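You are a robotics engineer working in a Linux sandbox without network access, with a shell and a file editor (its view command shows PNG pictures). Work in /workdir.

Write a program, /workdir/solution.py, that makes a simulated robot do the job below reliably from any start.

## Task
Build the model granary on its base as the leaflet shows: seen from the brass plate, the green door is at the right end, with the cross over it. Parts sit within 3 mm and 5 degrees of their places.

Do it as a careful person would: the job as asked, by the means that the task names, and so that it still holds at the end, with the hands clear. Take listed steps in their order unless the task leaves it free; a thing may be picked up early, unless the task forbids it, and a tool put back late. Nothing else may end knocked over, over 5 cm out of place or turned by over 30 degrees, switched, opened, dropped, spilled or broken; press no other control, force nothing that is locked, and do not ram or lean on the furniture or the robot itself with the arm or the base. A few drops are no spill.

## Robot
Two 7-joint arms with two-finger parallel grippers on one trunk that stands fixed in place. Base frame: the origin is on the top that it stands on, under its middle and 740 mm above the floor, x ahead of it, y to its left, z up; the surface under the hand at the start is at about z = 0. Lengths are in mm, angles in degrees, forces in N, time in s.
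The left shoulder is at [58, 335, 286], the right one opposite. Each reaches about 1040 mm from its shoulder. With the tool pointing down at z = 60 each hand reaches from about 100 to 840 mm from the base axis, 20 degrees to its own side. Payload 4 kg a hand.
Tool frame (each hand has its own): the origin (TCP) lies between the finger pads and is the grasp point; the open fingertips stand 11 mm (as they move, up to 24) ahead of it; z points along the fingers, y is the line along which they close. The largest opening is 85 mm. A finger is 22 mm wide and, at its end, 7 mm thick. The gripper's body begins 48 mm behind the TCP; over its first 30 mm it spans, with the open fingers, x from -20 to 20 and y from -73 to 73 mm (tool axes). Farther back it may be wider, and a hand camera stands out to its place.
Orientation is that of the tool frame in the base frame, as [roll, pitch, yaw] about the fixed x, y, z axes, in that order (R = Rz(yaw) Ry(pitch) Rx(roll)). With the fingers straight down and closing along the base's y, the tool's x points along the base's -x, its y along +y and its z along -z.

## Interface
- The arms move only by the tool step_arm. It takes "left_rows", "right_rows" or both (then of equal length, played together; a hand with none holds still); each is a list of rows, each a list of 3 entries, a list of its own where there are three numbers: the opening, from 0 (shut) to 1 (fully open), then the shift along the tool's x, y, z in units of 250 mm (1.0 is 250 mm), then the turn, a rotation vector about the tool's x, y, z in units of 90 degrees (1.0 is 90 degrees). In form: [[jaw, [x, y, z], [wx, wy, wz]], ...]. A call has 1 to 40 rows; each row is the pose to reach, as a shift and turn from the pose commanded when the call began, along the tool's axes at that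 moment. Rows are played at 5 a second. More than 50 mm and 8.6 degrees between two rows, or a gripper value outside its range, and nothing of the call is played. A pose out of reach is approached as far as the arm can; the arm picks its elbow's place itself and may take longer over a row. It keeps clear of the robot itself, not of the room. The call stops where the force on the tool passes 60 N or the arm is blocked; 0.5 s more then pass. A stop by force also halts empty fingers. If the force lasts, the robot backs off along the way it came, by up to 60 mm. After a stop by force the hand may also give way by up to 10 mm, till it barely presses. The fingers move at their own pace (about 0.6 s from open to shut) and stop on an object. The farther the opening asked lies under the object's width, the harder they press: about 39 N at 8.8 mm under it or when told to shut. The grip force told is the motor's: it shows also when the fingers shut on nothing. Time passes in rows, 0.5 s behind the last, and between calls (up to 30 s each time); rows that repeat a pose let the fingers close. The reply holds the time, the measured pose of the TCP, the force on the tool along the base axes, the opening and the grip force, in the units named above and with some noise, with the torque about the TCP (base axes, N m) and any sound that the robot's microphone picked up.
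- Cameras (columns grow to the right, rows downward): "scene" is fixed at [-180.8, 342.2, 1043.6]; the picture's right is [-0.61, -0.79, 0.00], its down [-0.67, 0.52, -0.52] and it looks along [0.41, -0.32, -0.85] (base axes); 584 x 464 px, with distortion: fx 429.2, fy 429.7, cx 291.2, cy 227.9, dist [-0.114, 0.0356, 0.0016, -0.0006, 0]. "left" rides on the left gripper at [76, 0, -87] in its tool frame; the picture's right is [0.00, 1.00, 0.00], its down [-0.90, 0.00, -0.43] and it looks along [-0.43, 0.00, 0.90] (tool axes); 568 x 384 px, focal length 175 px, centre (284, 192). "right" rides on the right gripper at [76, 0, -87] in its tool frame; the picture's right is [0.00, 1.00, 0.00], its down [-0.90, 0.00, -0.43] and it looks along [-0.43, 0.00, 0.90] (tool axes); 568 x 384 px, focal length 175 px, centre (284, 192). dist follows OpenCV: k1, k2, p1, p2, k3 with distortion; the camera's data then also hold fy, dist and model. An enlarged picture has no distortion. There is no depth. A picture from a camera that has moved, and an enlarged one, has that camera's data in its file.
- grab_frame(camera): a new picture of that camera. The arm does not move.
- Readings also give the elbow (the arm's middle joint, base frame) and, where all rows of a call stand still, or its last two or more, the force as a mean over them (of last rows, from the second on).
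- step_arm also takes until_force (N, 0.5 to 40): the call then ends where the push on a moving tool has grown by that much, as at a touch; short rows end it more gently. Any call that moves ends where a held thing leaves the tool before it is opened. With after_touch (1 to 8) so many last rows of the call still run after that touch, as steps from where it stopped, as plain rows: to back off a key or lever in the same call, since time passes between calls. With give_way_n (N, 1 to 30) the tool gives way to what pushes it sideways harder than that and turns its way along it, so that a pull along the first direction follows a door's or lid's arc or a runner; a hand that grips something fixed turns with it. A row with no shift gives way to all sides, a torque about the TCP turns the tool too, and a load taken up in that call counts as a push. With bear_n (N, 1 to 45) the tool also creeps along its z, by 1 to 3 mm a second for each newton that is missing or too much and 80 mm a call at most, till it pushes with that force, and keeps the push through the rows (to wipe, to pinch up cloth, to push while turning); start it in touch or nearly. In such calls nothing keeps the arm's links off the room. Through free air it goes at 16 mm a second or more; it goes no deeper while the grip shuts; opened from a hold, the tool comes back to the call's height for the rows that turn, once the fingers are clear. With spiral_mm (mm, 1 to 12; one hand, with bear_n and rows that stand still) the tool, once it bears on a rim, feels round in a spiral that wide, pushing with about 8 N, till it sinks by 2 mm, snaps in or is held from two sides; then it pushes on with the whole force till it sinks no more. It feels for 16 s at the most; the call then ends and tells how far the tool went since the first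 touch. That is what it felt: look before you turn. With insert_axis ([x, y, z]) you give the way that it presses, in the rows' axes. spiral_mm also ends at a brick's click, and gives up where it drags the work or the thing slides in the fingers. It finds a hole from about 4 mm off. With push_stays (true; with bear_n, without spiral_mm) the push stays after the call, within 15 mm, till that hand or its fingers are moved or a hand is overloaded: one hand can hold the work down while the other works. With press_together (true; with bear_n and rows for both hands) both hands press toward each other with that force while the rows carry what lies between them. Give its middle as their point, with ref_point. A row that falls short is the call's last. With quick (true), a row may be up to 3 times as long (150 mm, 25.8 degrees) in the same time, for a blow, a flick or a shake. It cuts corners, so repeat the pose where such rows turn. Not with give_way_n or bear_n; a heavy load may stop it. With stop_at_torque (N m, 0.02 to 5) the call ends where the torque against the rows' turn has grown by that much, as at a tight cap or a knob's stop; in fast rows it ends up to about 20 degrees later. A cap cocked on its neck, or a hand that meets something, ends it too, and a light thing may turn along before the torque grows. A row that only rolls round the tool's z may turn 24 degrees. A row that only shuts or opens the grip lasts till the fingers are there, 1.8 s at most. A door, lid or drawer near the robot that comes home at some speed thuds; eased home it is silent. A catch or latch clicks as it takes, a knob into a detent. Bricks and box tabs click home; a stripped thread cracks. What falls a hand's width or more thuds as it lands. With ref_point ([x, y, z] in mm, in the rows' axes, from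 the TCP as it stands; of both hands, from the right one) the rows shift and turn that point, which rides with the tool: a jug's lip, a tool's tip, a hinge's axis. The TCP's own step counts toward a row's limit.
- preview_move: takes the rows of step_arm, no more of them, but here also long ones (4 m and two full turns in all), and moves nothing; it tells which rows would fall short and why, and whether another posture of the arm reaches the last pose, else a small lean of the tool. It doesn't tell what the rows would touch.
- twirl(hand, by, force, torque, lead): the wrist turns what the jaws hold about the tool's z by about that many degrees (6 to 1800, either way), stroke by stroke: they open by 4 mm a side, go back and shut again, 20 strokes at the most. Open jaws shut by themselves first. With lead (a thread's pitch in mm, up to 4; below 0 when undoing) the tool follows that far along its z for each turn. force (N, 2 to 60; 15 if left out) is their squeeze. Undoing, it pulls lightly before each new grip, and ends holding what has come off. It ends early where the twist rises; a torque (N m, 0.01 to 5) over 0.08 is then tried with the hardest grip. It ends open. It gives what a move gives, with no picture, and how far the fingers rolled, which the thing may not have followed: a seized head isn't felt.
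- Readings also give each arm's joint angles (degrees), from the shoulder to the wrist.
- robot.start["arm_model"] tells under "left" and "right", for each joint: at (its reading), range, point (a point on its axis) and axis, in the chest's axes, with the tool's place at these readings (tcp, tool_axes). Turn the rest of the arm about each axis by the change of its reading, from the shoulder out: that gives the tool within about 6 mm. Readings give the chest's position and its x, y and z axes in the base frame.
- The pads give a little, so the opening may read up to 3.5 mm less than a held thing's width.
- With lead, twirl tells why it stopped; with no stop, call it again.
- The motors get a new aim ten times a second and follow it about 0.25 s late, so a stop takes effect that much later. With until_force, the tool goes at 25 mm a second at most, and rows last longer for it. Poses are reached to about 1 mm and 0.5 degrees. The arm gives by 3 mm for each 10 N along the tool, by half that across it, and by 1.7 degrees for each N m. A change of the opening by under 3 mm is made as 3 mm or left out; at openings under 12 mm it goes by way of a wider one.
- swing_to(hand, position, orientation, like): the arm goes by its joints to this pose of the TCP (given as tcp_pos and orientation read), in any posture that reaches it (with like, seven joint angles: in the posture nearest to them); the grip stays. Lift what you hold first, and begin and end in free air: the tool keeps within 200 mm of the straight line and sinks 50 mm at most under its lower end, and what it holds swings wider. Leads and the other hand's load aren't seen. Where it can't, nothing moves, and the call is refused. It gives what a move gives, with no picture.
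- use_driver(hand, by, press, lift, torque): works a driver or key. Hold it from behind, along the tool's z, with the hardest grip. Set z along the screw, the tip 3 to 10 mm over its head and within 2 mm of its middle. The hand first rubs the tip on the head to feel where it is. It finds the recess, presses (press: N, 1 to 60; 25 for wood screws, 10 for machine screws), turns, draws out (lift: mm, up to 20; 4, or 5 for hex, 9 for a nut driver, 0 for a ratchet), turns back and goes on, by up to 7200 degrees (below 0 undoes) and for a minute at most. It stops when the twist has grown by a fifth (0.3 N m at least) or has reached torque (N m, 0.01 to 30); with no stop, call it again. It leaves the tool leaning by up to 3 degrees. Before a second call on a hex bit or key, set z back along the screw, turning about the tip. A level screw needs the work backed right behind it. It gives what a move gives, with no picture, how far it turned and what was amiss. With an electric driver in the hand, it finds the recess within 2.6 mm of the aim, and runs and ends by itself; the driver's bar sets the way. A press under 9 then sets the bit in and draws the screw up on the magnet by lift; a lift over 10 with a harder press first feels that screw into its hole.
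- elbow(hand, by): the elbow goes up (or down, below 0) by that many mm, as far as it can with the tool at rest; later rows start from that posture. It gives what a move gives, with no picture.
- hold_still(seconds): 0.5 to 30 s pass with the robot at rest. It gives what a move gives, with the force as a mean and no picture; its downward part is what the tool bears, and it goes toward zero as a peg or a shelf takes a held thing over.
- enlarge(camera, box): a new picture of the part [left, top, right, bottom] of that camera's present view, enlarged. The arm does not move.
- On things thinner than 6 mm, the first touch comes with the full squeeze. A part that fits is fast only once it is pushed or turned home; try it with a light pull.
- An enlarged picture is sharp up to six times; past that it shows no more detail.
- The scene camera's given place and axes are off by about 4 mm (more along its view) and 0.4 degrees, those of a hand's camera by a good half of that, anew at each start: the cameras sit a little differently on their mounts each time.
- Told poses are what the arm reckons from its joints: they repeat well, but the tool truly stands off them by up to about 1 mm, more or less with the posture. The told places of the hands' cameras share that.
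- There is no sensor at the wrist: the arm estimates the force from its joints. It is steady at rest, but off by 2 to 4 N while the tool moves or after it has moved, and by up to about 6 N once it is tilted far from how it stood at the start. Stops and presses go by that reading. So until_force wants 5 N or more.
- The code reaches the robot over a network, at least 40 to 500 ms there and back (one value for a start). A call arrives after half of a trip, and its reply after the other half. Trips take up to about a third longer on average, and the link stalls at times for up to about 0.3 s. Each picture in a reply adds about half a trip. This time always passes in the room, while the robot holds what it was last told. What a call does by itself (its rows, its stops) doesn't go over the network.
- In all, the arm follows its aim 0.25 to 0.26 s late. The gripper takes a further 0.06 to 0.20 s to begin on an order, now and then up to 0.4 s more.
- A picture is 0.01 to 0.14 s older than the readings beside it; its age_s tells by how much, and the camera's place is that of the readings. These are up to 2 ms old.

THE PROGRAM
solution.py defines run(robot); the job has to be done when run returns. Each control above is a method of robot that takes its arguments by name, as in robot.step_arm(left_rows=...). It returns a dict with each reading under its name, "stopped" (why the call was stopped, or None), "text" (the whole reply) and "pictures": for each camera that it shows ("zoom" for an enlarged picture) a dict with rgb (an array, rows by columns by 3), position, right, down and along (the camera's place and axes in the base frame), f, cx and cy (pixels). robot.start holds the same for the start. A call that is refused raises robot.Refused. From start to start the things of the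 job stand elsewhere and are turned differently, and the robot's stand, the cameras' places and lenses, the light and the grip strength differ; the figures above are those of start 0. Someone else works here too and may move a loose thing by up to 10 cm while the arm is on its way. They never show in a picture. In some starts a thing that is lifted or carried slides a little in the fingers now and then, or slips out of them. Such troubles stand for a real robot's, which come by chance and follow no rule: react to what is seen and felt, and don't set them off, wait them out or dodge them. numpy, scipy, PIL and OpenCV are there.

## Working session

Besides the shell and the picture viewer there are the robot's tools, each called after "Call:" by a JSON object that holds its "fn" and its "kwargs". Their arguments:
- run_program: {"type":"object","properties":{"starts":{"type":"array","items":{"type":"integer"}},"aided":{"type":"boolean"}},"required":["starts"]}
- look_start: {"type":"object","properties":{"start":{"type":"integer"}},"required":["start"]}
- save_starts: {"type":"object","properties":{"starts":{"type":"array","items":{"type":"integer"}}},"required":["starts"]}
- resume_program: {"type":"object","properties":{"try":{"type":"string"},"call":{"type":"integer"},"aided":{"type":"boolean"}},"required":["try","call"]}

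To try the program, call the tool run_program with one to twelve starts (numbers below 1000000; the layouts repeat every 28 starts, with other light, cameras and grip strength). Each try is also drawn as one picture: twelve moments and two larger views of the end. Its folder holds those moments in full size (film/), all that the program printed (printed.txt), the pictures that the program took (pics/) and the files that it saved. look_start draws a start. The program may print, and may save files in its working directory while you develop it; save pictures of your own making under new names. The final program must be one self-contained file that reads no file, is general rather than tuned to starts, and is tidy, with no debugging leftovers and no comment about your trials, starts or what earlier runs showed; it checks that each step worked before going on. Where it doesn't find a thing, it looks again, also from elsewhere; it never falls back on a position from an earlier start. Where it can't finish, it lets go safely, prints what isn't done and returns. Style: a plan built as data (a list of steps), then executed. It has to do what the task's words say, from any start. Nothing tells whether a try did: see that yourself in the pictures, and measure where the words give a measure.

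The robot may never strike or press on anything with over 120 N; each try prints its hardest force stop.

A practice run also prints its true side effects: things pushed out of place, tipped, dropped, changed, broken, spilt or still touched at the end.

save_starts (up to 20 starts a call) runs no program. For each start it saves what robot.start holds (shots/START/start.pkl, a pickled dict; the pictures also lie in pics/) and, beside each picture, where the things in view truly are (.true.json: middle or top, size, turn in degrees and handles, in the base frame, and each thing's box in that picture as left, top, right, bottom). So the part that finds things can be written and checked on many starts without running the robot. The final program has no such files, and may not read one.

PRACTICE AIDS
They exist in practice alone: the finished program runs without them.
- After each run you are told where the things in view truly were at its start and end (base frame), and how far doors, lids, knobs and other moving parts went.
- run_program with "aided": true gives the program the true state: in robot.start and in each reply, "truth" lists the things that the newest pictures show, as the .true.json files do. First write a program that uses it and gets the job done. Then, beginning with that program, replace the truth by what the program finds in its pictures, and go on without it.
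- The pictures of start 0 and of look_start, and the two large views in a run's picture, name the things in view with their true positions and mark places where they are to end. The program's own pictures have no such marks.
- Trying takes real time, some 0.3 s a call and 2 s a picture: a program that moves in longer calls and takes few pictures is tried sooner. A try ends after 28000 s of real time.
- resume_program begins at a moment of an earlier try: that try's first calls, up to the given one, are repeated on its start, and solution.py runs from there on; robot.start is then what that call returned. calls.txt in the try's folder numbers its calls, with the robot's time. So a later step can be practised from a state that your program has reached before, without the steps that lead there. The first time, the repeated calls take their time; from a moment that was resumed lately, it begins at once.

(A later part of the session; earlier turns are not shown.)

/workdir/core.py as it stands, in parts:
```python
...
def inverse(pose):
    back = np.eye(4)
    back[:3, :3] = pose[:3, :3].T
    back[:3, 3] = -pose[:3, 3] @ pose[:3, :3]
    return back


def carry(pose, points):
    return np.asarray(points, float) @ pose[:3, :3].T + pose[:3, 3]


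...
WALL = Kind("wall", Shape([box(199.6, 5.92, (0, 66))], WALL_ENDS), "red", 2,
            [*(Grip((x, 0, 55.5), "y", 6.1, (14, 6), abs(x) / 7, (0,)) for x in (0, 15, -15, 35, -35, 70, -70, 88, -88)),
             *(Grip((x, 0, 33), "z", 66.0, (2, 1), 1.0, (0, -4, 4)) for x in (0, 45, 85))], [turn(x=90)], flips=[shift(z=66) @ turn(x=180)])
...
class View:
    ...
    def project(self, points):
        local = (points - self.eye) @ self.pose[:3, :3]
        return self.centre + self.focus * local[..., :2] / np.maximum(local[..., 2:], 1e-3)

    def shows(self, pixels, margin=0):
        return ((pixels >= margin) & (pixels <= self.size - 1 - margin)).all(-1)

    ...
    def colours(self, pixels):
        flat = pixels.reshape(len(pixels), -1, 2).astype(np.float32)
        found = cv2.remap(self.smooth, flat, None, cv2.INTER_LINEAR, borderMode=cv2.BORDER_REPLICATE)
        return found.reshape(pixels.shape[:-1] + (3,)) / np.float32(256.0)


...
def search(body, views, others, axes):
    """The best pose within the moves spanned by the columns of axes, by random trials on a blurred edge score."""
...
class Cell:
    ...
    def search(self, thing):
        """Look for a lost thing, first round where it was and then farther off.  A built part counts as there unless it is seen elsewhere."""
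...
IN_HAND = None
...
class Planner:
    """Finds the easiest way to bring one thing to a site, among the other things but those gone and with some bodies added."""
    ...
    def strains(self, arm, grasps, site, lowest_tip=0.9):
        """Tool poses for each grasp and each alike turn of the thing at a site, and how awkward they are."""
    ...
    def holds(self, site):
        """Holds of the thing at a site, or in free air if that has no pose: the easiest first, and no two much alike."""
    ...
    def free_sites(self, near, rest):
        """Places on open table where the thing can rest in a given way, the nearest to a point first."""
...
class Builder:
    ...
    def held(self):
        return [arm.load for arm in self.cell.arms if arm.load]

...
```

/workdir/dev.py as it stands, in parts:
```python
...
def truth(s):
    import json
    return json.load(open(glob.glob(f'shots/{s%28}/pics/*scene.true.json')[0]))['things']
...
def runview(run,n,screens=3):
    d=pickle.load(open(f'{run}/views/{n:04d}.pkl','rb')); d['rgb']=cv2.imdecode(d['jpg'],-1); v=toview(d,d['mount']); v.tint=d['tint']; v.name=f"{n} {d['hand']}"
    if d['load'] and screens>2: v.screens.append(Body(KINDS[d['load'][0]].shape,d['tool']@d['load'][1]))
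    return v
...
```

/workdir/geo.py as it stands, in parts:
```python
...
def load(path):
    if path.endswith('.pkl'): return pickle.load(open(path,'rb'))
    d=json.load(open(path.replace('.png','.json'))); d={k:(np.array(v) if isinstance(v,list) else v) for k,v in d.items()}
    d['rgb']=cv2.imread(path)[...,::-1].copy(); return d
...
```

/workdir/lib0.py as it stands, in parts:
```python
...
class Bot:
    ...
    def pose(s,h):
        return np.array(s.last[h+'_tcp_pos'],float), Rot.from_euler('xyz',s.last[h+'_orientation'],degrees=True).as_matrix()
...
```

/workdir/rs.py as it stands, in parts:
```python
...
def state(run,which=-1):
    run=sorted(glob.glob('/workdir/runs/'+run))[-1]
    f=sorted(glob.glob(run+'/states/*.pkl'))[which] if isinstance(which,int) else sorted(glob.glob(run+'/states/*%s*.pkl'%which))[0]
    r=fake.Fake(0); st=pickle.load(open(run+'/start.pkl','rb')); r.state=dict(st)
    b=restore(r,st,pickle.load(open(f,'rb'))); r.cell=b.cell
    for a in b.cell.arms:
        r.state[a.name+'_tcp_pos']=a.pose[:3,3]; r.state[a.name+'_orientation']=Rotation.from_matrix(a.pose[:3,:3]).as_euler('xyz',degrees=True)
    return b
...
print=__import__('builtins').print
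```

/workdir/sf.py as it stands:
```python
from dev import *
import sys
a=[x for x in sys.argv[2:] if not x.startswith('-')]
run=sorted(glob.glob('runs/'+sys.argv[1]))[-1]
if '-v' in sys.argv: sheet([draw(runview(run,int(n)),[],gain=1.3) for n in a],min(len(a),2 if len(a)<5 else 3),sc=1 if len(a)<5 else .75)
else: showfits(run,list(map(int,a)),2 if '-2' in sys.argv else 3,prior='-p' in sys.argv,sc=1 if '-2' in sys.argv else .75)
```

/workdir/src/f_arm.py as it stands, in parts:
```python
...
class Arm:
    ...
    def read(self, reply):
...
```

```bash
cd /workdir && cat src/i_plan.py; ls runs/036_start59/states | tail -4
```

```text
# ---------------------------------------------------------------- choosing arm and grasp

# A pose for a thing, and how far it must rise to be free there.
Site = namedtuple("Site", "pose rise")

# One arm's grasp of a thing at a site: the tool's pose, and the direction in which the hand comes and goes.
Hold = namedtuple("Hold", "cost arm grasp site tool exit", defaults=[None] * 3)

# A carry in one grasp.  It ends at a site, or in the air with the other hand's hold.
Leg = namedtuple("Leg", "cost pick put taker", defaults=[None])

IN_HAND = None
HOVER = 22.0
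HARDEST = 60.0
SLIDE_SHIFT, SLIDE_TURN = 38.0, 24.0


def engagement(body, tool, width, exit_):
    """How far the fingers must go in a direction to be clear of a body."""
    return (carry(body.pose, body.shape.corners) @ exit_).max() - (carry(tool, gripper(width)[0].corners) @ exit_).min()


def closing_hand(tool, width):
    """The room that a hand takes up while it closes on something."""
    return [Body(shape, tool) for shape in (*gripper(width + GAP), gripper(width)[0])]


def hands_clear(tools, widths):
    """Whether two hands keep clear of each other."""
    hands = [closing_hand(tool, width) + [Body(CAMERA_CASE, tool)] for tool, width in zip(tools, widths)]
    return all(clearance(carry(pose, shape.skin(12.0 if shape.radius > 100 else 4.0)), other, 9.0) >= 9.0
               for one, other in (hands, hands[::-1]) for shape, pose in one)


@functools.cache
def air_poses():
    """Poses of all sorts in the room between the arms."""
    dice = np.random.default_rng(0)
    poses = np.tile(np.eye(4), (1500, 1, 1))
    poses[:, :3, :3] = Rotation.from_quat(dice.normal(size=(1500, 4))).as_matrix()
    poses[:, :3, 3] = dice.uniform((280, -130, 150), (620, 130, 340), (1500, 3))
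    return poses


class Planner:
    """Finds the easiest way to bring one thing to a site, among the other things but those gone and with some bodies added."""

    def __init__(self, cell, thing, gone=(), added=()):
        self.cell, self.thing, self.kind = cell, thing, thing.kind
        self.obstacles = {arm: cell.obstacles(arm, thing, *cell.riders(thing), *gone, added=added) for arm in cell.arms}
        self.bodies = cell.bodies(thing, *cell.riders(thing), *gone) + list(added)
        self.known = {}

    def start(self):
        """The site where the thing is now."""
        if any(arm.load is self.thing for arm in self.cell.arms):
            return IN_HAND
        skin = carry(self.thing.pose, self.kind.shape.skin(3.0))
        sideways = 5.0 * turn(z=bearing(self.thing.pose[:, 0]))[:3, :2].T

        def free(rise):
            return all(any(clearance(skin + rise * UP + sign * way, self.bodies, 0.0) > -1.5 for sign in (1, -1)) for way in (0.0, *sideways))

        rise = next(filter(free, range(0, 80, 2)), 80)
        return Site(self.thing.pose, rise + 2.0 * (rise > 0))

    def footprints(self):
        cloud = np.vstack([obstacles.cloud for obstacles in self.obstacles.values()])
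        return cKDTree(cloud[cloud[:, 2] < 130.0, :2])

    def elbow_room(self, points):
        """How far the points are, seen from above, from anything that stands on the table."""
        return self.footprints.query(points[:, :2])[0]

    def strains(self, arm, grasps, site, lowest_tip=0.9):
        """Tool poses for each grasp and each alike turn of the thing at a site, and how awkward they are."""
        tools = site.pose @ self.kind.symmetries @ np.array([grasp.tool for grasp in grasps])[:, None]
        tips = np.array([(own[:, 2, :3] @ gripper(grasp.width)[0].corners.T).min(1) for own, grasp in zip(tools, grasps)])
        clear = (tips + tools[..., 2, 3] > lowest_tip) & (tools[..., 2, 2] < 0.3)
        flat = tools[clear]
        strains = np.full(clear.shape, np.inf)
        strains[clear] = arm.strain(flat, shift(z=site.rise + HOVER) @ flat) + (np.arccos(np.clip(-flat[:, 2, 2], -1, 1)) / 0.74) ** 2
        return tools, strains

    def tightness(self, arm, tool, width, way):
        """How closely the hand passes other things along a way to a pose: 0 is clear, infinite is blocked."""
        key = (arm, tool.round(2).tobytes(), width, way.round(1).tobytes())
            least = 7.0
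            for share in (0.0, 0.2, 0.6, 1.0):
                pose = shift(*share * way) @ tool
                if least >= 1.5:
                    least = self.cell.room(arm, pose, closing_hand(pose, width), self.obstacles[arm], least)
            self.known[key] = ((7.0 - least) / 2.5) ** 2 if least >= 1.5 else np.inf

    def hold(self, arm, grasp, site, tools, strains, limit=HARDEST):
        """The best hold that one grasp leaves at a site; the hand comes from above, or else along its fingers."""
        best = None
        for k in np.argsort(strains):
            exits = [(UP, 0.0), (-tools[k, :3, 2], 3.0)] if site.rise == 0.0 and -0.98 < tools[k, 2, 2] < -0.3 else [(UP, 0.0)]
            for exit_, extra in exits:
                if strains[k] + extra < limit:
                    length = max(site.rise, engagement(Body(self.kind.shape, site.pose), tools[k], grasp.width, exit_)) + HOVER
                    cost = strains[k] + extra + self.tightness(arm, tools[k], grasp.width, length * exit_)
                    if cost < limit:
                        best, limit = Hold(cost, arm, grasp, site, tools[k], exit_), cost
        return best

    def holds(self, site):
        """Holds of the thing at a site, or in free air if that has no pose: the easiest first, and no two much alike."""
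        if site is IN_HAND:
            return [Hold(0.0, arm, arm.grasp._replace(tool=inverse(arm.held))) for arm in self.cell.arms if arm.load]
        grasps, found = self.kind.grasps, []
        costs = np.array([grasp.cost for grasp in grasps])
        traits = np.array([grasp.tool[:3] * [2.0, 0.0, 2.0, 0.07] for grasp in grasps])
        for arm in self.cell.arms:
            tools, strains = (None, np.zeros((len(grasps), 1))) if site.pose is None else self.strains(arm, grasps, site)
            bounds = costs + strains.min(1)
            while bounds.min() < HARDEST:
                k = bounds.argmin()
                hold = Hold(0.0, arm, grasps[k]) if tools is None else self.hold(arm, grasps[k], site, tools[k], strains[k])
                bounds[k] = np.inf
                if hold:
                    found.append(hold._replace(cost=hold.cost + costs[k]))
                    bounds[np.linalg.norm(traits - traits[k], axis=(1, 2)) < 0.9] = np.inf
        return sorted(found, key=lambda hold: hold.cost)

    def leg(self, start, end, limit=HARDEST):
        """The easiest carry from one site to another in a single grasp, if there is one under the limit."""
        if start is IN_HAND:
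            pick, = self.holds(IN_HAND)
            (tools,), (strains,) = self.strains(pick.arm, [pick.grasp], end, lowest_tip=-3.0)
            put = self.hold(pick.arm, pick.grasp, end, tools, strains, limit)
            return put and Leg(put.cost, pick, put)
        grasps, options, best = self.kind.grasps, [], None
        for arm in self.cell.arms:
            (picks, pick_strains), (puts, put_strains) = (self.strains(arm, grasps, site) for site in (start, end))
            for k, grasp in enumerate(grasps):
                bound = grasp.cost + pick_strains[k].min() + put_strains[k].min()
                options.append((bound, arm, grasp, (picks[k], pick_strains[k]), (puts[k], put_strains[k])))
        for bound, arm, grasp, picking, putting in sorted(options, key=lambda option: option[0]):
            if bound >= limit:
                break
            pick = self.hold(arm, grasp, start, *picking, limit - grasp.cost - putting[1].min())
            put = pick and self.hold(arm, grasp, end, *putting, limit - grasp.cost - pick.cost)
            if put:
                limit = grasp.cost + pick.cost + put.cost
                best = Leg(limit, pick, put)
        return best

    def effort(self, site):
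        """How hard it is to take hold of the thing at a site."""
        leg = self.leg(site, site)
        return leg.cost / 2 if leg else np.inf

    def free_sites(self, near, rest):
        """Places on open table where the thing can rest in a given way, the nearest to a point first."""
        points = self.cell.spots(25.0)
        points = points[np.argsort(np.linalg.norm(points - near, axis=1))]
        corners = carry(rest, self.kind.shape.corners)
        middle = (corners.min(0) + corners.max(0)) / 2 * [1, 1, 0]
        span = np.abs(corners - middle)[:, :2].max() + 35.0
        points = points[self.cell.on_table(points, span) & (self.elbow_room(points) > span)]
        yaws = np.arange(0.0, 360.0 / self.kind.turns, 30.0) if abs(rest[2, 2]) > 0.99 else np.arange(0.0, 360.0, 45.0)
        while len(points):
            yield from (Site(shift(*points[0]) @ turn(z=yaw) @ shift(*-middle) @ rest, 0.0) for yaw in yaws)
            points = points[np.linalg.norm(points - points[0], axis=1) > 70.0]

    def aside(self):
        """An easy carry to the open table, where the thing stands upright if it can."""
        if not self.holds(self.start):
            return None
        for limit, rest in itertools.product((2.5, 10.0, HARDEST), self.kind.rests):
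            for site in itertools.islice(self.free_sites(self.thing.pose[:3, 3], rest), 80):
                leg = self.leg(self.start, site, limit)
                if leg:
                    return leg
        return None

    def by_table(self, end, limit):
        """The first leg of the easiest way under the limit that sets the thing down and goes on in a new grasp."""
        near, best = (self.thing.pose[:3, 3] + end.pose[:3, 3]) / 2, None
        for rest in self.kind.rests[:1] if self.thing.pose[2, 2] > 0.9 else self.kind.rests[::-1]:
            limit -= self.kind.regrasp if best and rest[2, 2] > 0.9 else 0.0
            for site in itertools.islice(self.free_sites(near, rest), 60):
                onward = limit > 0.0 and self.leg(end, site, limit)
                first = onward and self.leg(self.start, site, limit - onward.cost)
                if first:
                    best, limit = first, first.cost + onward.cost - 0.5
        return best

    def meeting(self, giver, taker):
        """The leg that brings the thing in one hold to where the other hand can take it in another, if there is one."""
        holds, poses = (giver, taker), air_poses() @ shift(*-self.kind.shape.centre)
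        for symmetry in self.kind.symmetries if giver.arm is not taker.arm else ():
            tools = giver.grasp.tool, symmetry @ taker.grasp.tool
            if not hands_clear(tools, [hold.grasp.width for hold in holds]):
                continue
            costs = np.maximum(90.0 - self.elbow_room(air_poses()[:, :3, 3]), 0.0) / 40.0 + air_poses()[:, 2, 3] / 200.0
            for hold, tool in zip(holds, tools):
                inward = -hold.arm.side * (poses @ tool @ shift(z=-WRIST))[:, 1, 3]
                costs += hold.arm.strain(poses @ tool, poses @ tool @ shift(z=-80.0)) + (np.maximum(inward + 120.0, 0.0) / 70.0) ** 2
            for k in np.argsort(costs)[:min(30, (costs < 15.0).sum())]:
                put, take = (hold._replace(site=Site(poses[k], 0.0), tool=poses[k] @ tool, exit=-(poses[k] @ tool)[:3, 2])
                             for hold, tool in zip(holds, tools))
                if all(self.in_the_open(hold, Body(self.kind.shape, poses[k])) for hold in (put, take)):
                    return Leg(costs[k], giver, put, take)
        return None

    def in_the_open(self, hold, body):
        return all(self.cell.room(hold.arm, pose, closing_hand(pose, hold.grasp.width) + [body], self.obstacles[hold.arm], 35.0) >= 35.0
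                   for pose in (hold.tool, shift(*80.0 * hold.exit - 30.0 * UP) @ hold.tool))

    def by_hand(self, end):
        """The first leg of a way on which the thing passes from hand to hand, once or else twice."""
        firsts, lasts = self.holds(self.start)[:16], self.holds(end)[:24]
        for first, last in sorted(itertools.product(firsts, lasts), key=lambda pair: pair[0].cost + pair[1].cost):
            leg = self.meeting(first, last)
            if leg:
                return leg
        for middle in self.holds(Site(None, 0.0)) if lasts else ():
            leg = next(filter(None, (self.meeting(first, middle) for first in firsts)), None)
            if leg and any(self.meeting(middle, last) for last in lasts):
                return leg
        return None

    def way(self, end):
        """The first leg of the easiest way to a site: straight there, or by a change of grasp."""
        straight = self.leg(self.start, end)
        if not (straight or self.holds(self.start)):
            return None
        limit = straight.cost - self.kind.regrasp if straight else HARDEST
        return self.by_table(end, limit) or straight or self.by_hand(end)

    def open_ways(self):
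        """Shifts by which nothing keeps the thing from going toward open table: the best of each heading, the most useful first."""
        skin, ways = carry(self.thing.pose, self.kind.shape.skin(5.0)) + 2.0 * UP, []
        gap, room = clearance(skin, self.bodies, 0.0), self.elbow_room(skin).clip(0, 50).mean()

        def free(way):
            return clearance(skin + way, self.bodies, 0.0) > gap - 1.5 and self.cell.on_table(skin + way).all()

        def gain(way):
            return self.elbow_room(skin + way).clip(0, 50).mean() - room - 0.08 * np.linalg.norm(way)

        for heading in bearing(self.thing.pose[:, 0]) + np.arange(0, 360, 15):
            reached = itertools.takewhile(free, (carry(turn(z=heading), [far, 0.0, 0.0]) for far in range(10, 220, 10)))
            ways.append(max(reached, key=gain, default=np.zeros(3)))
        return sorted((way for way in ways if gain(way) > 3.0), key=gain, reverse=True)

    def push(self):
        """A way to set the shut fingers behind a lying thing, as low as they go, and push it toward open table."""
        skin, middle = (carry(self.thing.pose, points) for points in (self.kind.shape.skin(3.0), self.kind.shape.centre))
        shade, fingers = np.vstack([skin - drop * UP for drop in (0.0, 10.0, 20.0)]), gripper(0.0)[0]
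        ways = self.open_ways() if np.ptp(skin[:, 2]) < 45.0 else ()
        for way, height, tilt in itertools.product(ways, max(skin[:, 2].min(), 0.0) + np.array([2.0, 5.0, 9.0, 14.0]), (0, 15, 30)):
            legs = []
            for yaw, side, aside in itertools.product(range(0, 360, 90), {tilt, -tilt}, (0.0, 5.0, -5.0)):
                tool = shift(*middle[:2]) @ turn(z=bearing(way)) @ shift(y=aside) @ turn(z=yaw) @ DOWN @ turn(y=side) @ shift(z=-fingertip(0.0))
                tool = shift(z=height - lowest(Body(fingers, tool))) @ tool
                line = [shift(*-back * unit(way)) @ tool for back in np.arange(0.0, self.kind.shape.radius + 50.0, 3.0)]
                line = list(itertools.takewhile(lambda pose: clearance(shade, [Body(fingers, pose)], 7.0) < 7.0, line))
                for arm in self.cell.arms if line and clearance(skin, [Body(fingers, pose) for pose in line], 0.0) < -2.5 else ():
                    cost = abs(aside) / 5.0 + arm.strain(line[-1][None], line[:1])[0]
                    if cost < 12.0:
                        cost += sum(self.tightness(arm, line[-1], 0.0, one) for one in (2 * HOVER * UP, way))
                        legs.append(Leg(cost, *(Hold(cost, arm, None, None, pose) for pose in (line[-1], shift(*way) @ line[-1]))))
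            if any(leg.cost < 12.0 for leg in legs):
                return min(legs, key=lambda leg: leg.cost)
        return None

    def slide(self, pose):
        """The easiest way to slide the thing over the table to a pose, if nothing is in its way."""
        start, end, skin, best = Site(self.thing.pose, 0.0), Site(pose, 0.0), self.kind.loaded_skin(5.0), None
        gaps = [clearance(carry(one, skin), self.bodies, 8.0) for one in [start.pose] + between(start.pose, pose, 10.0)]
        if min(gaps) < gaps[0] - 1.0 or not self.cell.on_table(carry(pose, skin)).all():
            return None
        for arm in self.cell.arms:
            (picks, pick_strains), (puts, put_strains) = (self.strains(arm, self.kind.grasps, site) for site in (start, end))
            for k, side in np.argwhere(np.isfinite(pick_strains + put_strains)):
                grasp = self.kind.grasps[k]
                limit = (best.cost if best else HARDEST) - grasp.cost
                pick = self.hold(arm, grasp, start, picks[k, [side]], pick_strains[k, [side]], limit)
                put = pick and self.hold(arm, grasp, end, puts[k, [side]], put_strains[k, [side]], limit - pick.cost)
                if put:
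                    best = Leg(grasp.cost + pick.cost + put.cost, pick, put)
        return best

    def shunt(self, ahead):
        """A short slide of a rack, well within what leaves it in its place, that makes its parts easiest to take with some bodies added."""
        rack, riders = self.thing, self.cell.riders(self.thing)
        planner = Planner(self.cell, riders[0], [rack, *riders], ahead)
        costs = np.array([grasp.cost for grasp in planner.kind.grasps])

        def sites(pose):
            return [Site(pose @ inverse(rack.pose) @ rider.pose, 12.0) for rider in riders]

        def promise(pose):
            return sum(min((costs + planner.strains(arm, planner.kind.grasps, site)[1].min(1)).min() for arm in self.cell.arms) for site in sites(pose))

        moves = itertools.product((0.5, 1.0), range(0, 360, 30), (-1.0, -0.5, 0.0, 0.5, 1.0))
        poses = [nudge(rack.pose, np.array([*carry(turn(z=heading), [far * SLIDE_SHIFT, 0, 0]), 0, 0, spin * SLIDE_TURN])) for far, heading, spin in moves]
        best, least = None, sum(map(planner.effort, sites(rack.pose))) - 8.0
        for hope, pose in sorted(((promise(pose), pose) for pose in poses if least > 0.0), key=lambda pair: pair[0]):
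            leg = hope < least and self.slide(pose)
            effort = sum(map(planner.effort, sites(pose))) + leg.cost / 10 if leg else np.inf
            if effort < least:
                best, least = leg, effort - 0.3
        return best


0787_front_wall.pkl
0804_front_wall.pkl
0820_front_wall.pkl
0827_end.pkl
```

```bash
cd /workdir && export OMP_NUM_THREADS=1 && cat src/b_grip.py; cat > t81.py <<'EOF'
from rs import *
b=state('036_start59','0820_front'); c=b.cell; p=b.held()[0]; P=Planner(c,p); arm=[a for a in c.arms if a.load][0]
print(inverse(arm.held), arm.grasp.tool, p.pose)
S=list(itertools.islice(P.free_sites(p.pose[:3,3],WALL.rests[0]),200)); print(len(S),[s.pose[:2,3].round() for s in S[::6]])
for s in S[:30]:
    pick,=P.holds(IN_HAND); (tools,),(st,)=P.strains(arm,[pick.grasp],s,-3); print(s.pose[:2,3],st)
EOF
python3 t81.py
```

```text
# ---------------------------------------------------------------- the gripper

OPENING = 85.0
WRIST = 309.5
PADS = shift(z=14.0)
_grippers = {}


def fingertip(width):
    """How far the fingertips stand ahead of the TCP at an opening."""
    return 24.2 - 57.15 + np.sqrt(57.15 ** 2 - (width / 2 - 5.3) ** 2)


def gripper(width):
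    """The hand's shape at an opening, as (fingers, everything behind them)."""
    width = round(2 * width) / 2
    if width not in _grippers:
        y, z = width / 2, fingertip(width)
        finger = [box(22, (y, y + 7.5), (z - 37.5, z)), box(16, (y + 7.5, y + 14.5), (z - 40, z - 7))]
        linkage = slab((-19.5, 19.5), [(y + 1, z - 39), (y + 17, z - 38), (y + 34, z - 47), (73, -70), (70, -96), (8, -80)])
        hand = [linkage, mirrored(linkage, 1), box(40, 84, (-95, -47)),
                loft(circle(80, -85, sides=10), circle(80, -230, sides=10)),
                loft(circle(80, -230, sides=10), circle(110, -300, sides=10), circle(100, -360, sides=10)),
                box((-57, -30), 34, (-123, -81)), box((35, 80), 96, (-176, -135))]
        _grippers[width] = Shape(finger + [mirrored(piece, 1) for piece in finger]), Shape(hand)
    return _grippers[width]


CAMERA_CASE = Shape([box((38, 98), 28, (-125, -80))])


[[-0.99 -0.    0.16 -2.14]
 [-0.    1.   -0.    0.13]
 [-0.16 -0.   -0.99 55.39]
 [ 0.    0.    0.    1.  ]] [[-1.    0.    0.    0.  ]
 [ 0.    1.    0.    0.  ]
 [ 0.    0.   -1.   65.65]
 [ 0.    0.    0.    1.  ]] [[  0.93   0.31   0.21 315.9 ]
 [ -0.3    0.95  -0.07  32.05]
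 [ -0.22  -0.     0.98 187.3 ]
 [  0.     0.     0.     1.  ]]
72 [array([ 155., -170.]), array([130., 505.]), array([180., 580.]), array([330., 605.]), array([255., 605.]), array([405., 605.]), array([480., 630.]), array([205., 655.]), array([555., 630.]), array([305., 680.]), array([655., 605.]), array([155., 705.])]
[ 155.32 -169.68] [inf inf inf inf]
[ 155.32 -169.68] [inf inf inf inf]
[ 155.32 -169.68] [inf inf inf inf]
[ 155.32 -169.68] [inf inf inf inf]
[ 155.32 -169.68] [inf inf inf inf]
[ 155.32 -169.68] [inf inf inf inf]
[130.32 505.32] [inf inf inf inf]
[130.32 505.32] [inf inf inf inf]
[130.32 505.32] [inf inf inf inf]
[130.32 505.32] [inf inf inf inf]
[130.32 505.32] [inf inf inf inf]
[130.32 505.32] [inf inf inf inf]
[180.32 580.32] [inf inf inf inf]
[180.32 580.32] [inf inf inf inf]
[180.32 580.32] [inf inf inf inf]
[180.32 580.32] [inf inf inf inf]
[180.32 580.32] [inf inf inf inf]
[180.32 580.32] [inf inf inf inf]
[330.32 605.32] [inf inf inf inf]
[330.32 605.32] [inf inf inf inf]
[330.32 605.32] [inf inf inf inf]
[330.32 605.32] [inf inf inf inf]
[330.32 605.32] [inf inf inf inf]
[330.32 605.32] [inf inf inf inf]
[255.32 605.32] [inf inf inf inf]
[255.32 605.32] [inf inf inf inf]
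[255.32 605.32] [inf inf inf inf]
[255.32 605.32] [inf inf inf inf]
[255.32 605.32] [inf inf inf inf]
[255.32 605.32] [inf inf inf inf]
```

```bash
cd /workdir && export OMP_NUM_THREADS=1 && python3 sf.py 036_start80 121 122 123 132 133 142 151 152
```

```text
(no output)
```

View /workdir/v/a.png

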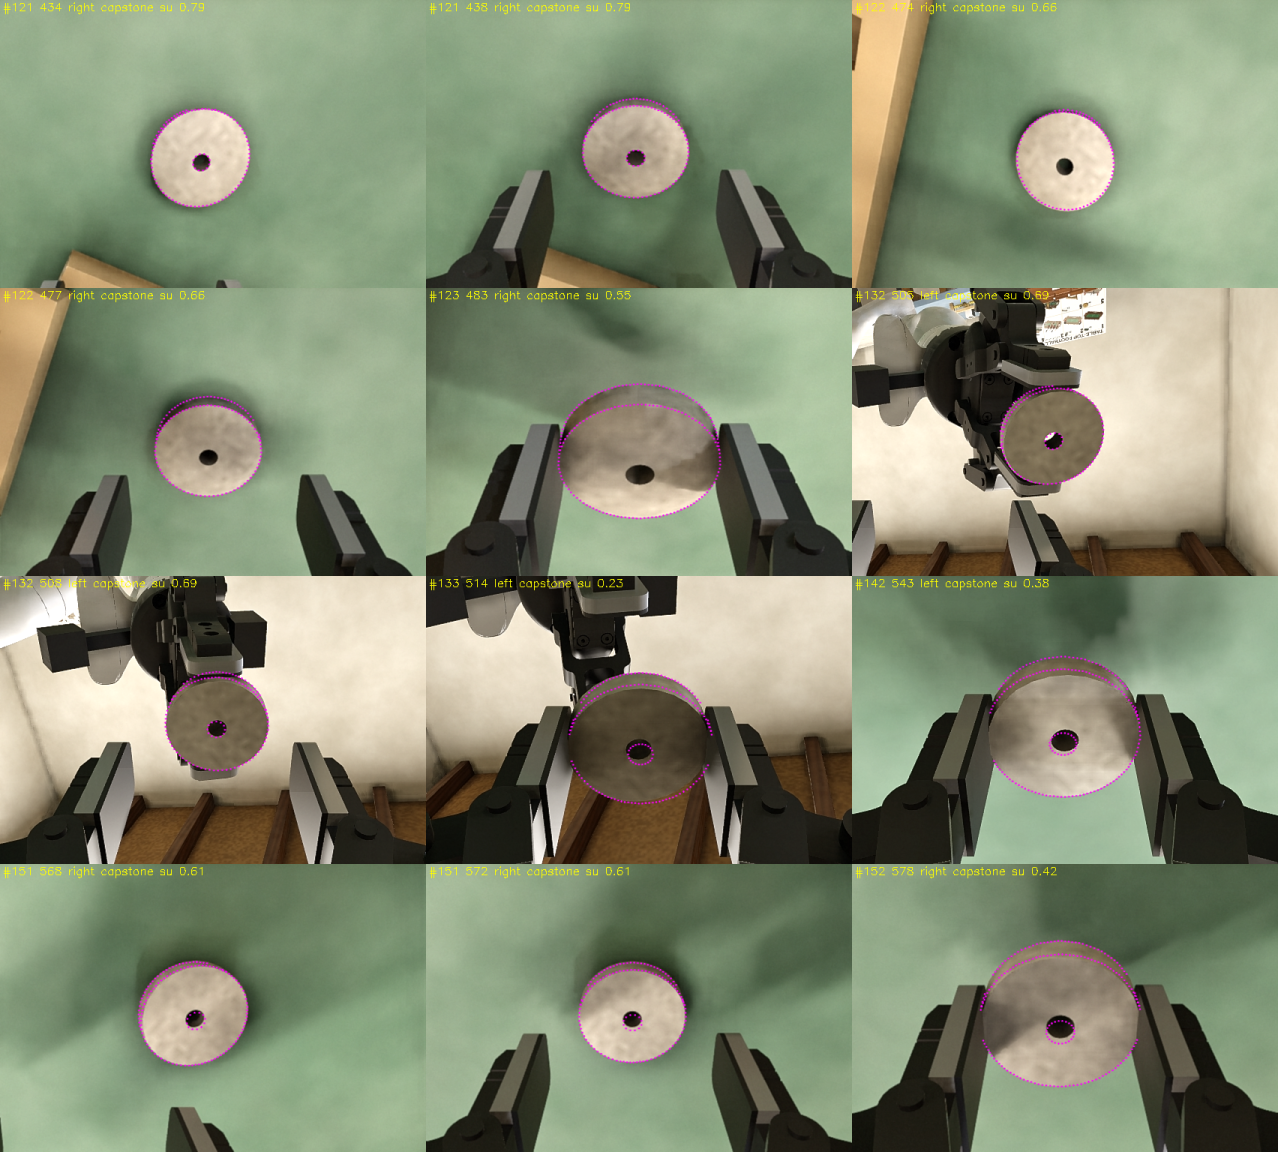

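```bash
cd /workdir && cat t75.py; python3 t75.py 036_start80 540 620 right | tail -30; python3 t75.py 036_start80 840 895 right | tail -22; grep -n "untwist\|-> \[" runs/036_start80/log.txt | awk -F'[][ ]' '$2>500' | head -40
```

```text
import sys,re
T=open('runs/%s/replies.txt'%sys.argv[1]).read().split('\n#'); a=sys.argv[4]
for t in T:
    n=int(re.match(r'#?(\d+)',t).group(1))
    if int(sys.argv[2])<=n<=int(sys.argv[3]):
        g=lambda k: (m:=re.search(a+'_'+k+r': \[(.*?)\]',t)) and [round(float(x)) for x in m.group(1).split(',')]
        print(t.split('\n')[0][:60],g('tcp_pos'),g('elbow'),g('joint angles'),g('ft_force'))
591 preview_move {'right_rows': 23} right hand would fall sh None None None None
592 preview_move {'right_rows': 22} right hand would fall sh None None None None
593 preview_move {'right_rows': 23} right hand would fall sh None None None None
594 preview_move {'right_rows': 25} right hand would fall sh None None None None
595 preview_move {'right_rows': 19} right hand would fall sh None None None None
596 preview_move {'right_rows': 21} right hand would fall sh None None None None
597 preview_move {'right_rows': 21} right hand would fall sh None None None None
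598 preview_move {'right_rows': 21} right hand would fall sh None None None None
599 preview_move {'right_rows': 22} right hand would fall sh None None None None
600 preview_move {'right_rows': 23} right hand would fall sh None None None None
601 preview_move {'right_rows': 23} right hand would fall sh None None None None
602 preview_move {'right_rows': 24} right hand would fall sh None None None None
603 preview_move {'right_rows': 18} right hand would fall sh None None None None
604 preview_move {'right_rows': 19} right hand would fall sh None None None None
605 preview_move {'right_rows': 19} right hand would fall sh None None None None
606 preview_move {'right_rows': 20} right hand would fall sh None None None None
607 preview_move {'right_rows': 21} right hand would fall sh None None None None
608 preview_move {'right_rows': 21} right hand would fall sh None None None None
609 preview_move {'right_rows': 22} right hand would fall sh None None None None
610 preview_move {'right_rows': 23} right hand would fall sh None None None None
611 preview_move {'right_rows': 22} every row is in reach None None None None
612 step_arm {'right_rows': 2} time: 957.1 [511, -129, 130] [253, -158, 618] [43, 38, 31, 93, 158, -56, -35] [1, 1, 0]
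613 step_arm {'right_rows': 2} time: 958.4 [511, -130, 204] [227, -178, 641] [44, 32, 32, 87, 162, -66, -38] [0, 1, 0]
614 step_arm {'right_rows': 2} time: 959.8 [510, -130, 277] [209, -192, 654] [44, 28, 34, 78, 164, -78, -41] [1, 1, 0]
615 step_arm {'right_rows': 2} time: 960.9 [511, -129, 350] [204, -201, 660] [44, 27, 35, 67, 165, -90, -42] [1, 1, 1]
616 step_arm {'right_rows': 2} time: 962.9 [514, -154, 350] [205, -207, 661] [42, 26, 37, 68, 165, -90, -45] [1, 1, 1]
617 swing_to {'hand': 'right', 'position': [514.392857563849 [514, -154, 350] [214, -249, 669] [30, 24, 14, 68, 174, -88, -53] [1, 1, -1]
618 step_arm {'right_rows': 12} time: 968.5 [478, -393, 350] [179, -297, 688] [19, 16, 38, 82, 170, -85, -88] [2, 1, 0]
619 step_arm {'right_rows': 1} time: 969.7 [478, -394, 350] [179, -297, 688] [19, 16, 38, 82, 170, -85, -88] [2, 2, 0]
620 step_arm {'right_rows': 4} time: 971.3 [477, -393, 391] [176, -299, 689] [18, 16, 38, 75, 170, -92, -88] [2, 1, 1]
874 preview_move {'right_rows': 9} right hand would fall sho None None None None
875 preview_move {'right_rows': 11} right hand would fall sh None None None None
876 preview_move {'right_rows': 10} right hand would fall sh None None None None
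877 preview_move {'right_rows': 12} right hand would fall sh None None None None
878 preview_move {'right_rows': 11} right hand would fall sh None None None None
879 preview_move {'right_rows': 12} right hand would fall sh None None None None
880 preview_move {'right_rows': 10} right hand would fall sh None None None None
881 preview_move {'right_rows': 12} right hand would fall sh None None None None
882 preview_move {'right_rows': 9} right hand would fall sho None None None None
883 preview_move {'right_rows': 11} right hand would fall sh None None None None
884 preview_move {'right_rows': 16} every row is in reach None None None None
885 step_arm {'right_rows': 12} time: 1328.2 [426, -514, 350] [293, -232, 623] [26, 36, 95, 85, 144, -98, -108] [1, 1, 1]
886 swing_to {'hand': 'right', 'position': [426.757787491788 [426, -514, 350] [161, -350, 694] [-8, 14, 25, 84, 174, -84, -141] [1, -1, 1]
887 step_arm {'right_rows': 12} time: 1336.3 [567, -176, 350] [257, -229, 643] [29, 32, 24, 58, 168, -93, -106] [2, 1, 2]
888 step_arm {'right_rows': 7} time: 1338.5 [535, 3, 335] [255, -136, 604] [46, 40, 30, 45, 161, -98, -90] [1, 0, 2]
889 enlarge {'camera': 'right', 'box': [0.0, 20.0, 284.0, 21 None None None None
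890 enlarge {'camera': 'right', 'box': [284.0, 20.0, 568.0,  None None None None
891 step_arm {'left_rows': 1} time: 1343.7 [535, 3, 335] [255, -136, 604] [46, 40, 30, 45, 161, -98, -90] [1, 0, 1]
892 preview_move {'right_rows': 15} right hand would fall sh None None None None
893 preview_move {'right_rows': 17} right hand would fall sh None None None None
894 preview_move {'right_rows': 17} right hand would fall sh None None None None
895 preview_move {'right_rows': 18} right hand would fall sh None None None None
259:[502 821s]    untwist left [ 27.   9.  39. 101. -43.  77.  -6.]
260:[503 823s]         -> [ -2.   8.   4. 100. -39.  73. -11.]
277:[516 840s]    untwist right [ -64.   86. -113.  121.   32.   10.  138.]
278:[517 846s]         -> [-50.  28. -38. 121.  88. -80.  64.]
279:[518 847s]    untwist right [-54.  24. -35. 120.  90. -80.  53.]
280:[519 849s]         -> [-31.  20.  -5. 121.  87. -92.  53.]
281:[532 870s]    untwist right [-139.   -3.  -62.   78.  175. -102. -170.]
282:[533 871s]         -> [-138.   -3.  -62.   78.  175. -102. -170.]
283:[534 872s]    untwist right [-167.  -18.  -73.  100.  163.  -86. -153.]
284:[535 874s]         -> [-148.   -5.  -69.  100.  175.  -82. -171.]
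299:[558 913s]    untwist right [-160.  -25.  -91.   90.  156.  -89. -101.]
300:[559 921s]         -> [   1.    7.   45.   93.  175.  -82. -126.]
347:[616 963s]    untwist right [ 42.  26.  37.  68. 165. -90. -45.]
348:[617 966s]         -> [ 30.  24.  14.  68. 174. -88. -53.]
353:[622 975s]    untwist right [ 88.  10.  85. 100. 173. -91. -86.]
354:[623 976s]         -> [ 84.   7.  78. 100. 175. -90. -90.]
355:[626 980s]    untwist right [  65.   35.   88.   85.  146.  -94. -138.]
356:[627 985s]         -> [  30.   16.   20.   84.  175.  -82. -169.]
365:[639 992s]    untwist right [  31.   26.  102.   96.  155.  -90. -145.]
366:[640 994s]         -> [  31.   27.  103.   96.  154.  -91. -144.]
367:[641 996s]    untwist right [  14.   25.  117.  103.  158.  -90. -144.]
368:[642 997s]         -> [  12.   27.  118.  103.  156.  -91. -141.]
377:[652 1002s]    untwist right [  34.   34.  124.  108.  149.  -89. -132.]
378:[653 1010s]         -> [ -93.   -6.  -42.  105.  175.  -74. -173.]
379:[656 1018s]    untwist right [-161.  -39.  -90.   80.  140.  -98. -140.]
380:[657 1027s]         -> [  20.   27.   72.   83.  155.  -88. -154.]
381:[660 1030s]    untwist right [  42.   29.   78.   84.  152.  -89. -151.]
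382:[661 1033s]         -> [   8.   16.   18.   82.  175.  -82. -175.]
383:[679 1055s]    untwist right [ 83.   6.  76. 100. 175. -90. 110.]
384:[680 1056s]         -> [ 82.   6.  76. 100. 175. -90. 109.]
386:[684 1060s]    untwist right [  82.   18.  103.   93.  167. -101.   89.]
387:[685 1061s]         -> [  82.   18.  103.   93.  167. -100.   89.]
388:[686 1062s]    untwist right [  78.   20.  106.   93.  165. -101.   82.]
389:[687 1064s]         -> [  79.   19.  104.   93.  166. -101.   81.]
390:[688 1065s]    untwist right [  74.   22.  107.   93.  164. -101.   74.]
391:[689 1066s]         -> [  75.   21.  106.   93.  165. -101.   73.]
392:[690 1067s]    untwist right [  71.   23.  109.   93.  163. -102.   66.]
393:[691 1068s]         -> [  71.   23.  108.   93.  163. -102.   65.]
394:[692 1069s]    untwist right [  66.   25.  110.   93.  162. -102.   58.]
395:[693 1071s]         -> [ 76.  11. 101.  93. 172. -98.  40.]
```

```bash
cd /workdir && cat > t82.py <<'EOF'
"flipped wrists"
import sys,re,glob
for run in sorted(glob.glob('runs/'+sys.argv[1])):
    try: T=open(run+'/replies.txt').read().split('\n#')
    except OSError: continue
    for a in ('left','right'):
        out=[];prev=None;neg=False
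        for t in T:
            m=re.search(a+r'_joint angles: \[(.*?)\]',t)
            if not m: continue
            j=[round(float(x)) for x in m.group(1).split(',')]; n=int(re.match(r'#?(\d+)',t).group(1))
            if j[5]<0:
                if not neg: out.append([n,n,t.split()[1],prev[2:6],j[2:6],0,0])
                out[-1][1]=n; out[-1][5]=max(out[-1][5],abs(j[4])); out[-1][6]=min(out[-1][6],j[5])
            neg=j[5]<0; prev=j
        for o in out: print(run[5:],a,*o)
EOF
python3 t82.py '03[0-6]*' | cut -c1-140 | head -50
```

```text
035_start50 left 561 562 step_arm [-27, 121, -42, 13] [-64, 126, -42, -13] 46 -13
036_start80 right 517 1027 swing_to [-113, 121, 32, 10] [-38, 121, 88, -80] 176 -102
```

```bash
cd /workdir && python3 t75.py 036_start80 483 520 right | grep -v "None None" | grep "right" | cut -c1-140
```

```text
485 step_arm {'right_rows': 12} time: 794.7 [406, -142, 329] [153, -317, 696] [11, 13, -13, 88, -6, 80, 22] [-1, 2, -1]
486 step_arm {'right_rows': 11} time: 797.6 [443, -138, 329] [117, -351, 702] [-15, 8, -15, 108, -44, 61, 112] [0, 2, -2]
487 step_arm {'right_rows': 2} time: 798.8 [450, -137, 328] [124, -357, 701] [-19, 10, -16, 112, -53, 60, 130] [0, 2, -1]
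488 step_arm {'right_rows': 2} time: 800.0 [457, -137, 328] [136, -367, 698] [-22, 12, -16, 115, -60, 61, 148] [0, 2, 0]
489 step_arm {'right_rows': 2} time: 801.2 [464, -136, 328] [153, -381, 693] [-26, 15, -17, 118, -68, 62, 168] [0, 2, -1]
490 step_arm {'right_rows': 2} time: 803.2 [471, -136, 329] [165, -517, 648] [-58, 31, -62, 120, -61, 42, 175] [2, 2, -2]
491 swing_to {'hand': 'right', 'position': [471.226382633003 [472, -136, 329] [178, -607, 580] [-65, 47, -82, 120, -35, 26, 152] [0, 3, -1]
492 step_arm {'right_rows': 2} time: 806.7 [478, -136, 329] [202, -655, 512] [-65, 58, -87, 122, -26, 18, 156] [1, 2, -1]
493 swing_to {'hand': 'right', 'position': [478.261450956440 [478, -136, 329] [203, -658, 507] [-65, 59, -88, 122, -23, 18, 153] [0, 3, -1]
494 step_arm {'right_rows': 2} time: 809.1 [485, -136, 328] [225, -690, 428] [-64, 71, -92, 124, -8, 12, 153] [0, 3, -2]
495 swing_to {'hand': 'right', 'position': [485.314036479694 [486, -136, 328] [225, -691, 426] [-64, 71, -92, 124, -6, 12, 150] [1, 2, -2]
496 step_arm {'right_rows': 2} time: 811.5 [493, -136, 328] [239, -704, 360] [-63, 81, -93, 125, 2, 8, 158] [0, 4, -2]
497 swing_to {'hand': 'right', 'position': [492.383424088027 [493, -136, 328] [240, -704, 357] [-63, 81, -94, 125, 7, 8, 152] [2, 2, -2]
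498 step_arm {'right_rows': 5} time: 814.5 [511, -137, 329] [258, -684, 173] [-59, 106, -99, 124, 49, 7, 150] [0, 3, -2]
512 step_arm {'right_rows': 1} time: 834.8 [510, -137, 328] [258, -684, 173] [-59, 106, -99, 124, 49, 7, 150] [1, 2, -2]
513 step_arm {'right_rows': 3} time: 836.2 [500, -163, 322] [227, -692, 152] [-63, 109, -100, 124, 46, 12, 153] [2, 4, -1]
516 step_arm {'right_rows': 6} time: 839.9 [501, -178, 470] [228, -715, 319] [-64, 86, -113, 121, 32, 10, 138] [1, 4, -1]
517 swing_to {'hand': 'right', 'position': [501.361792535035 [501, -177, 470] [180, -482, 659] [-50, 28, -38, 121, 88, -80, 64] [0, 4, -1]
518 step_arm {'right_rows': 2} time: 846.7 [503, -208, 470] [152, -468, 673] [-54, 24, -35, 120, 90, -80, 53] [0, 4, 0]
519 swing_to {'hand': 'right', 'position': [503.161142353897 [503, -208, 470] [178, -406, 682] [-31, 20, -5, 121, 87, -92, 53] [1, 2, -1]
520 step_arm {'right_rows': 2} time: 850.2 [503, -238, 470] [154, -399, 690] [-34, 16, -2, 120, 90, -91, 42] [0, 2, -1]
```

```bash
cd /workdir && export OMP_NUM_THREADS=1 && cat > t83.py <<'EOF'
from dev import *
run='runs/036_start59'
for n,t in pickle.load(open(run+'/truth.pkl','rb')):
    if n>775 and 'wall' in str(t.get('name')): print(n,t)
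# widths of the wall's top along the rows, as depth under the grasp-time top
F=pickle.load(open(f'{run}/fits.pkl','rb')); d=pickle.load(open(f"{run}/views/0786.pkl",'rb')); held=inverse(d['before'])@F[361]['prior']
for n in (786,787,795,796,799,800):
    d=pickle.load(open(f"{run}/views/{n:04d}.pkl",'rb')); v=runview(run,n,2); pose=d['tool']@held; out=[]
    sgn=np.sign(carry(inverse(pose),v.eye)[0])
    for x in range(15,100,8):
        ys=np.linspace(-5,5,201); prof=np.mean([v.colours(v.project(carry(pose,np.column_stack([0*ys+sgn*(x+dx),ys,0*ys+66])))[None])[0] for dx in np.linspace(-3,3,9)],0)
        if not v.shows(v.project(carry(pose,[sgn*x,0,66])),15): continue
        g=np.linalg.norm(prof[4:]-prof[:-4],axis=1); y=ys[2:-2]
        l=y[np.argmax(g*(abs(y+3)<1))]; r=y[np.argmax(g*(abs(y-3)<1))]; out.append('%d:%.2f'%(x,r-l))
    print(n,' '.join(out))
EOF
python3 t83.py; grep -n "def plumb" -A3 src/*.py
```

```text
786 87:6.00 95:6.00
787 15:7.55 23:6.85 31:5.95 39:6.15 47:5.95 55:6.10 63:5.95 71:6.05 79:6.00
795 87:5.65 95:5.65
796 15:7.50 23:6.30 31:5.55 39:5.65 47:5.65 55:5.65 63:5.65 71:5.65 79:5.70
799 87:6.20 95:6.20
800 15:7.50 23:6.20 31:5.70 39:5.90 47:5.95 55:6.10 63:6.00 71:6.15 79:6.10 87:6.15
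src/a_geom.py:80:def plumb(pose):
src/a_geom.py-81-    """Whether a pose's z axis is vertical."""
src/a_geom.py-82-    return abs(pose[2, 2]) > 0.9995
src/a_geom.py-83-
```

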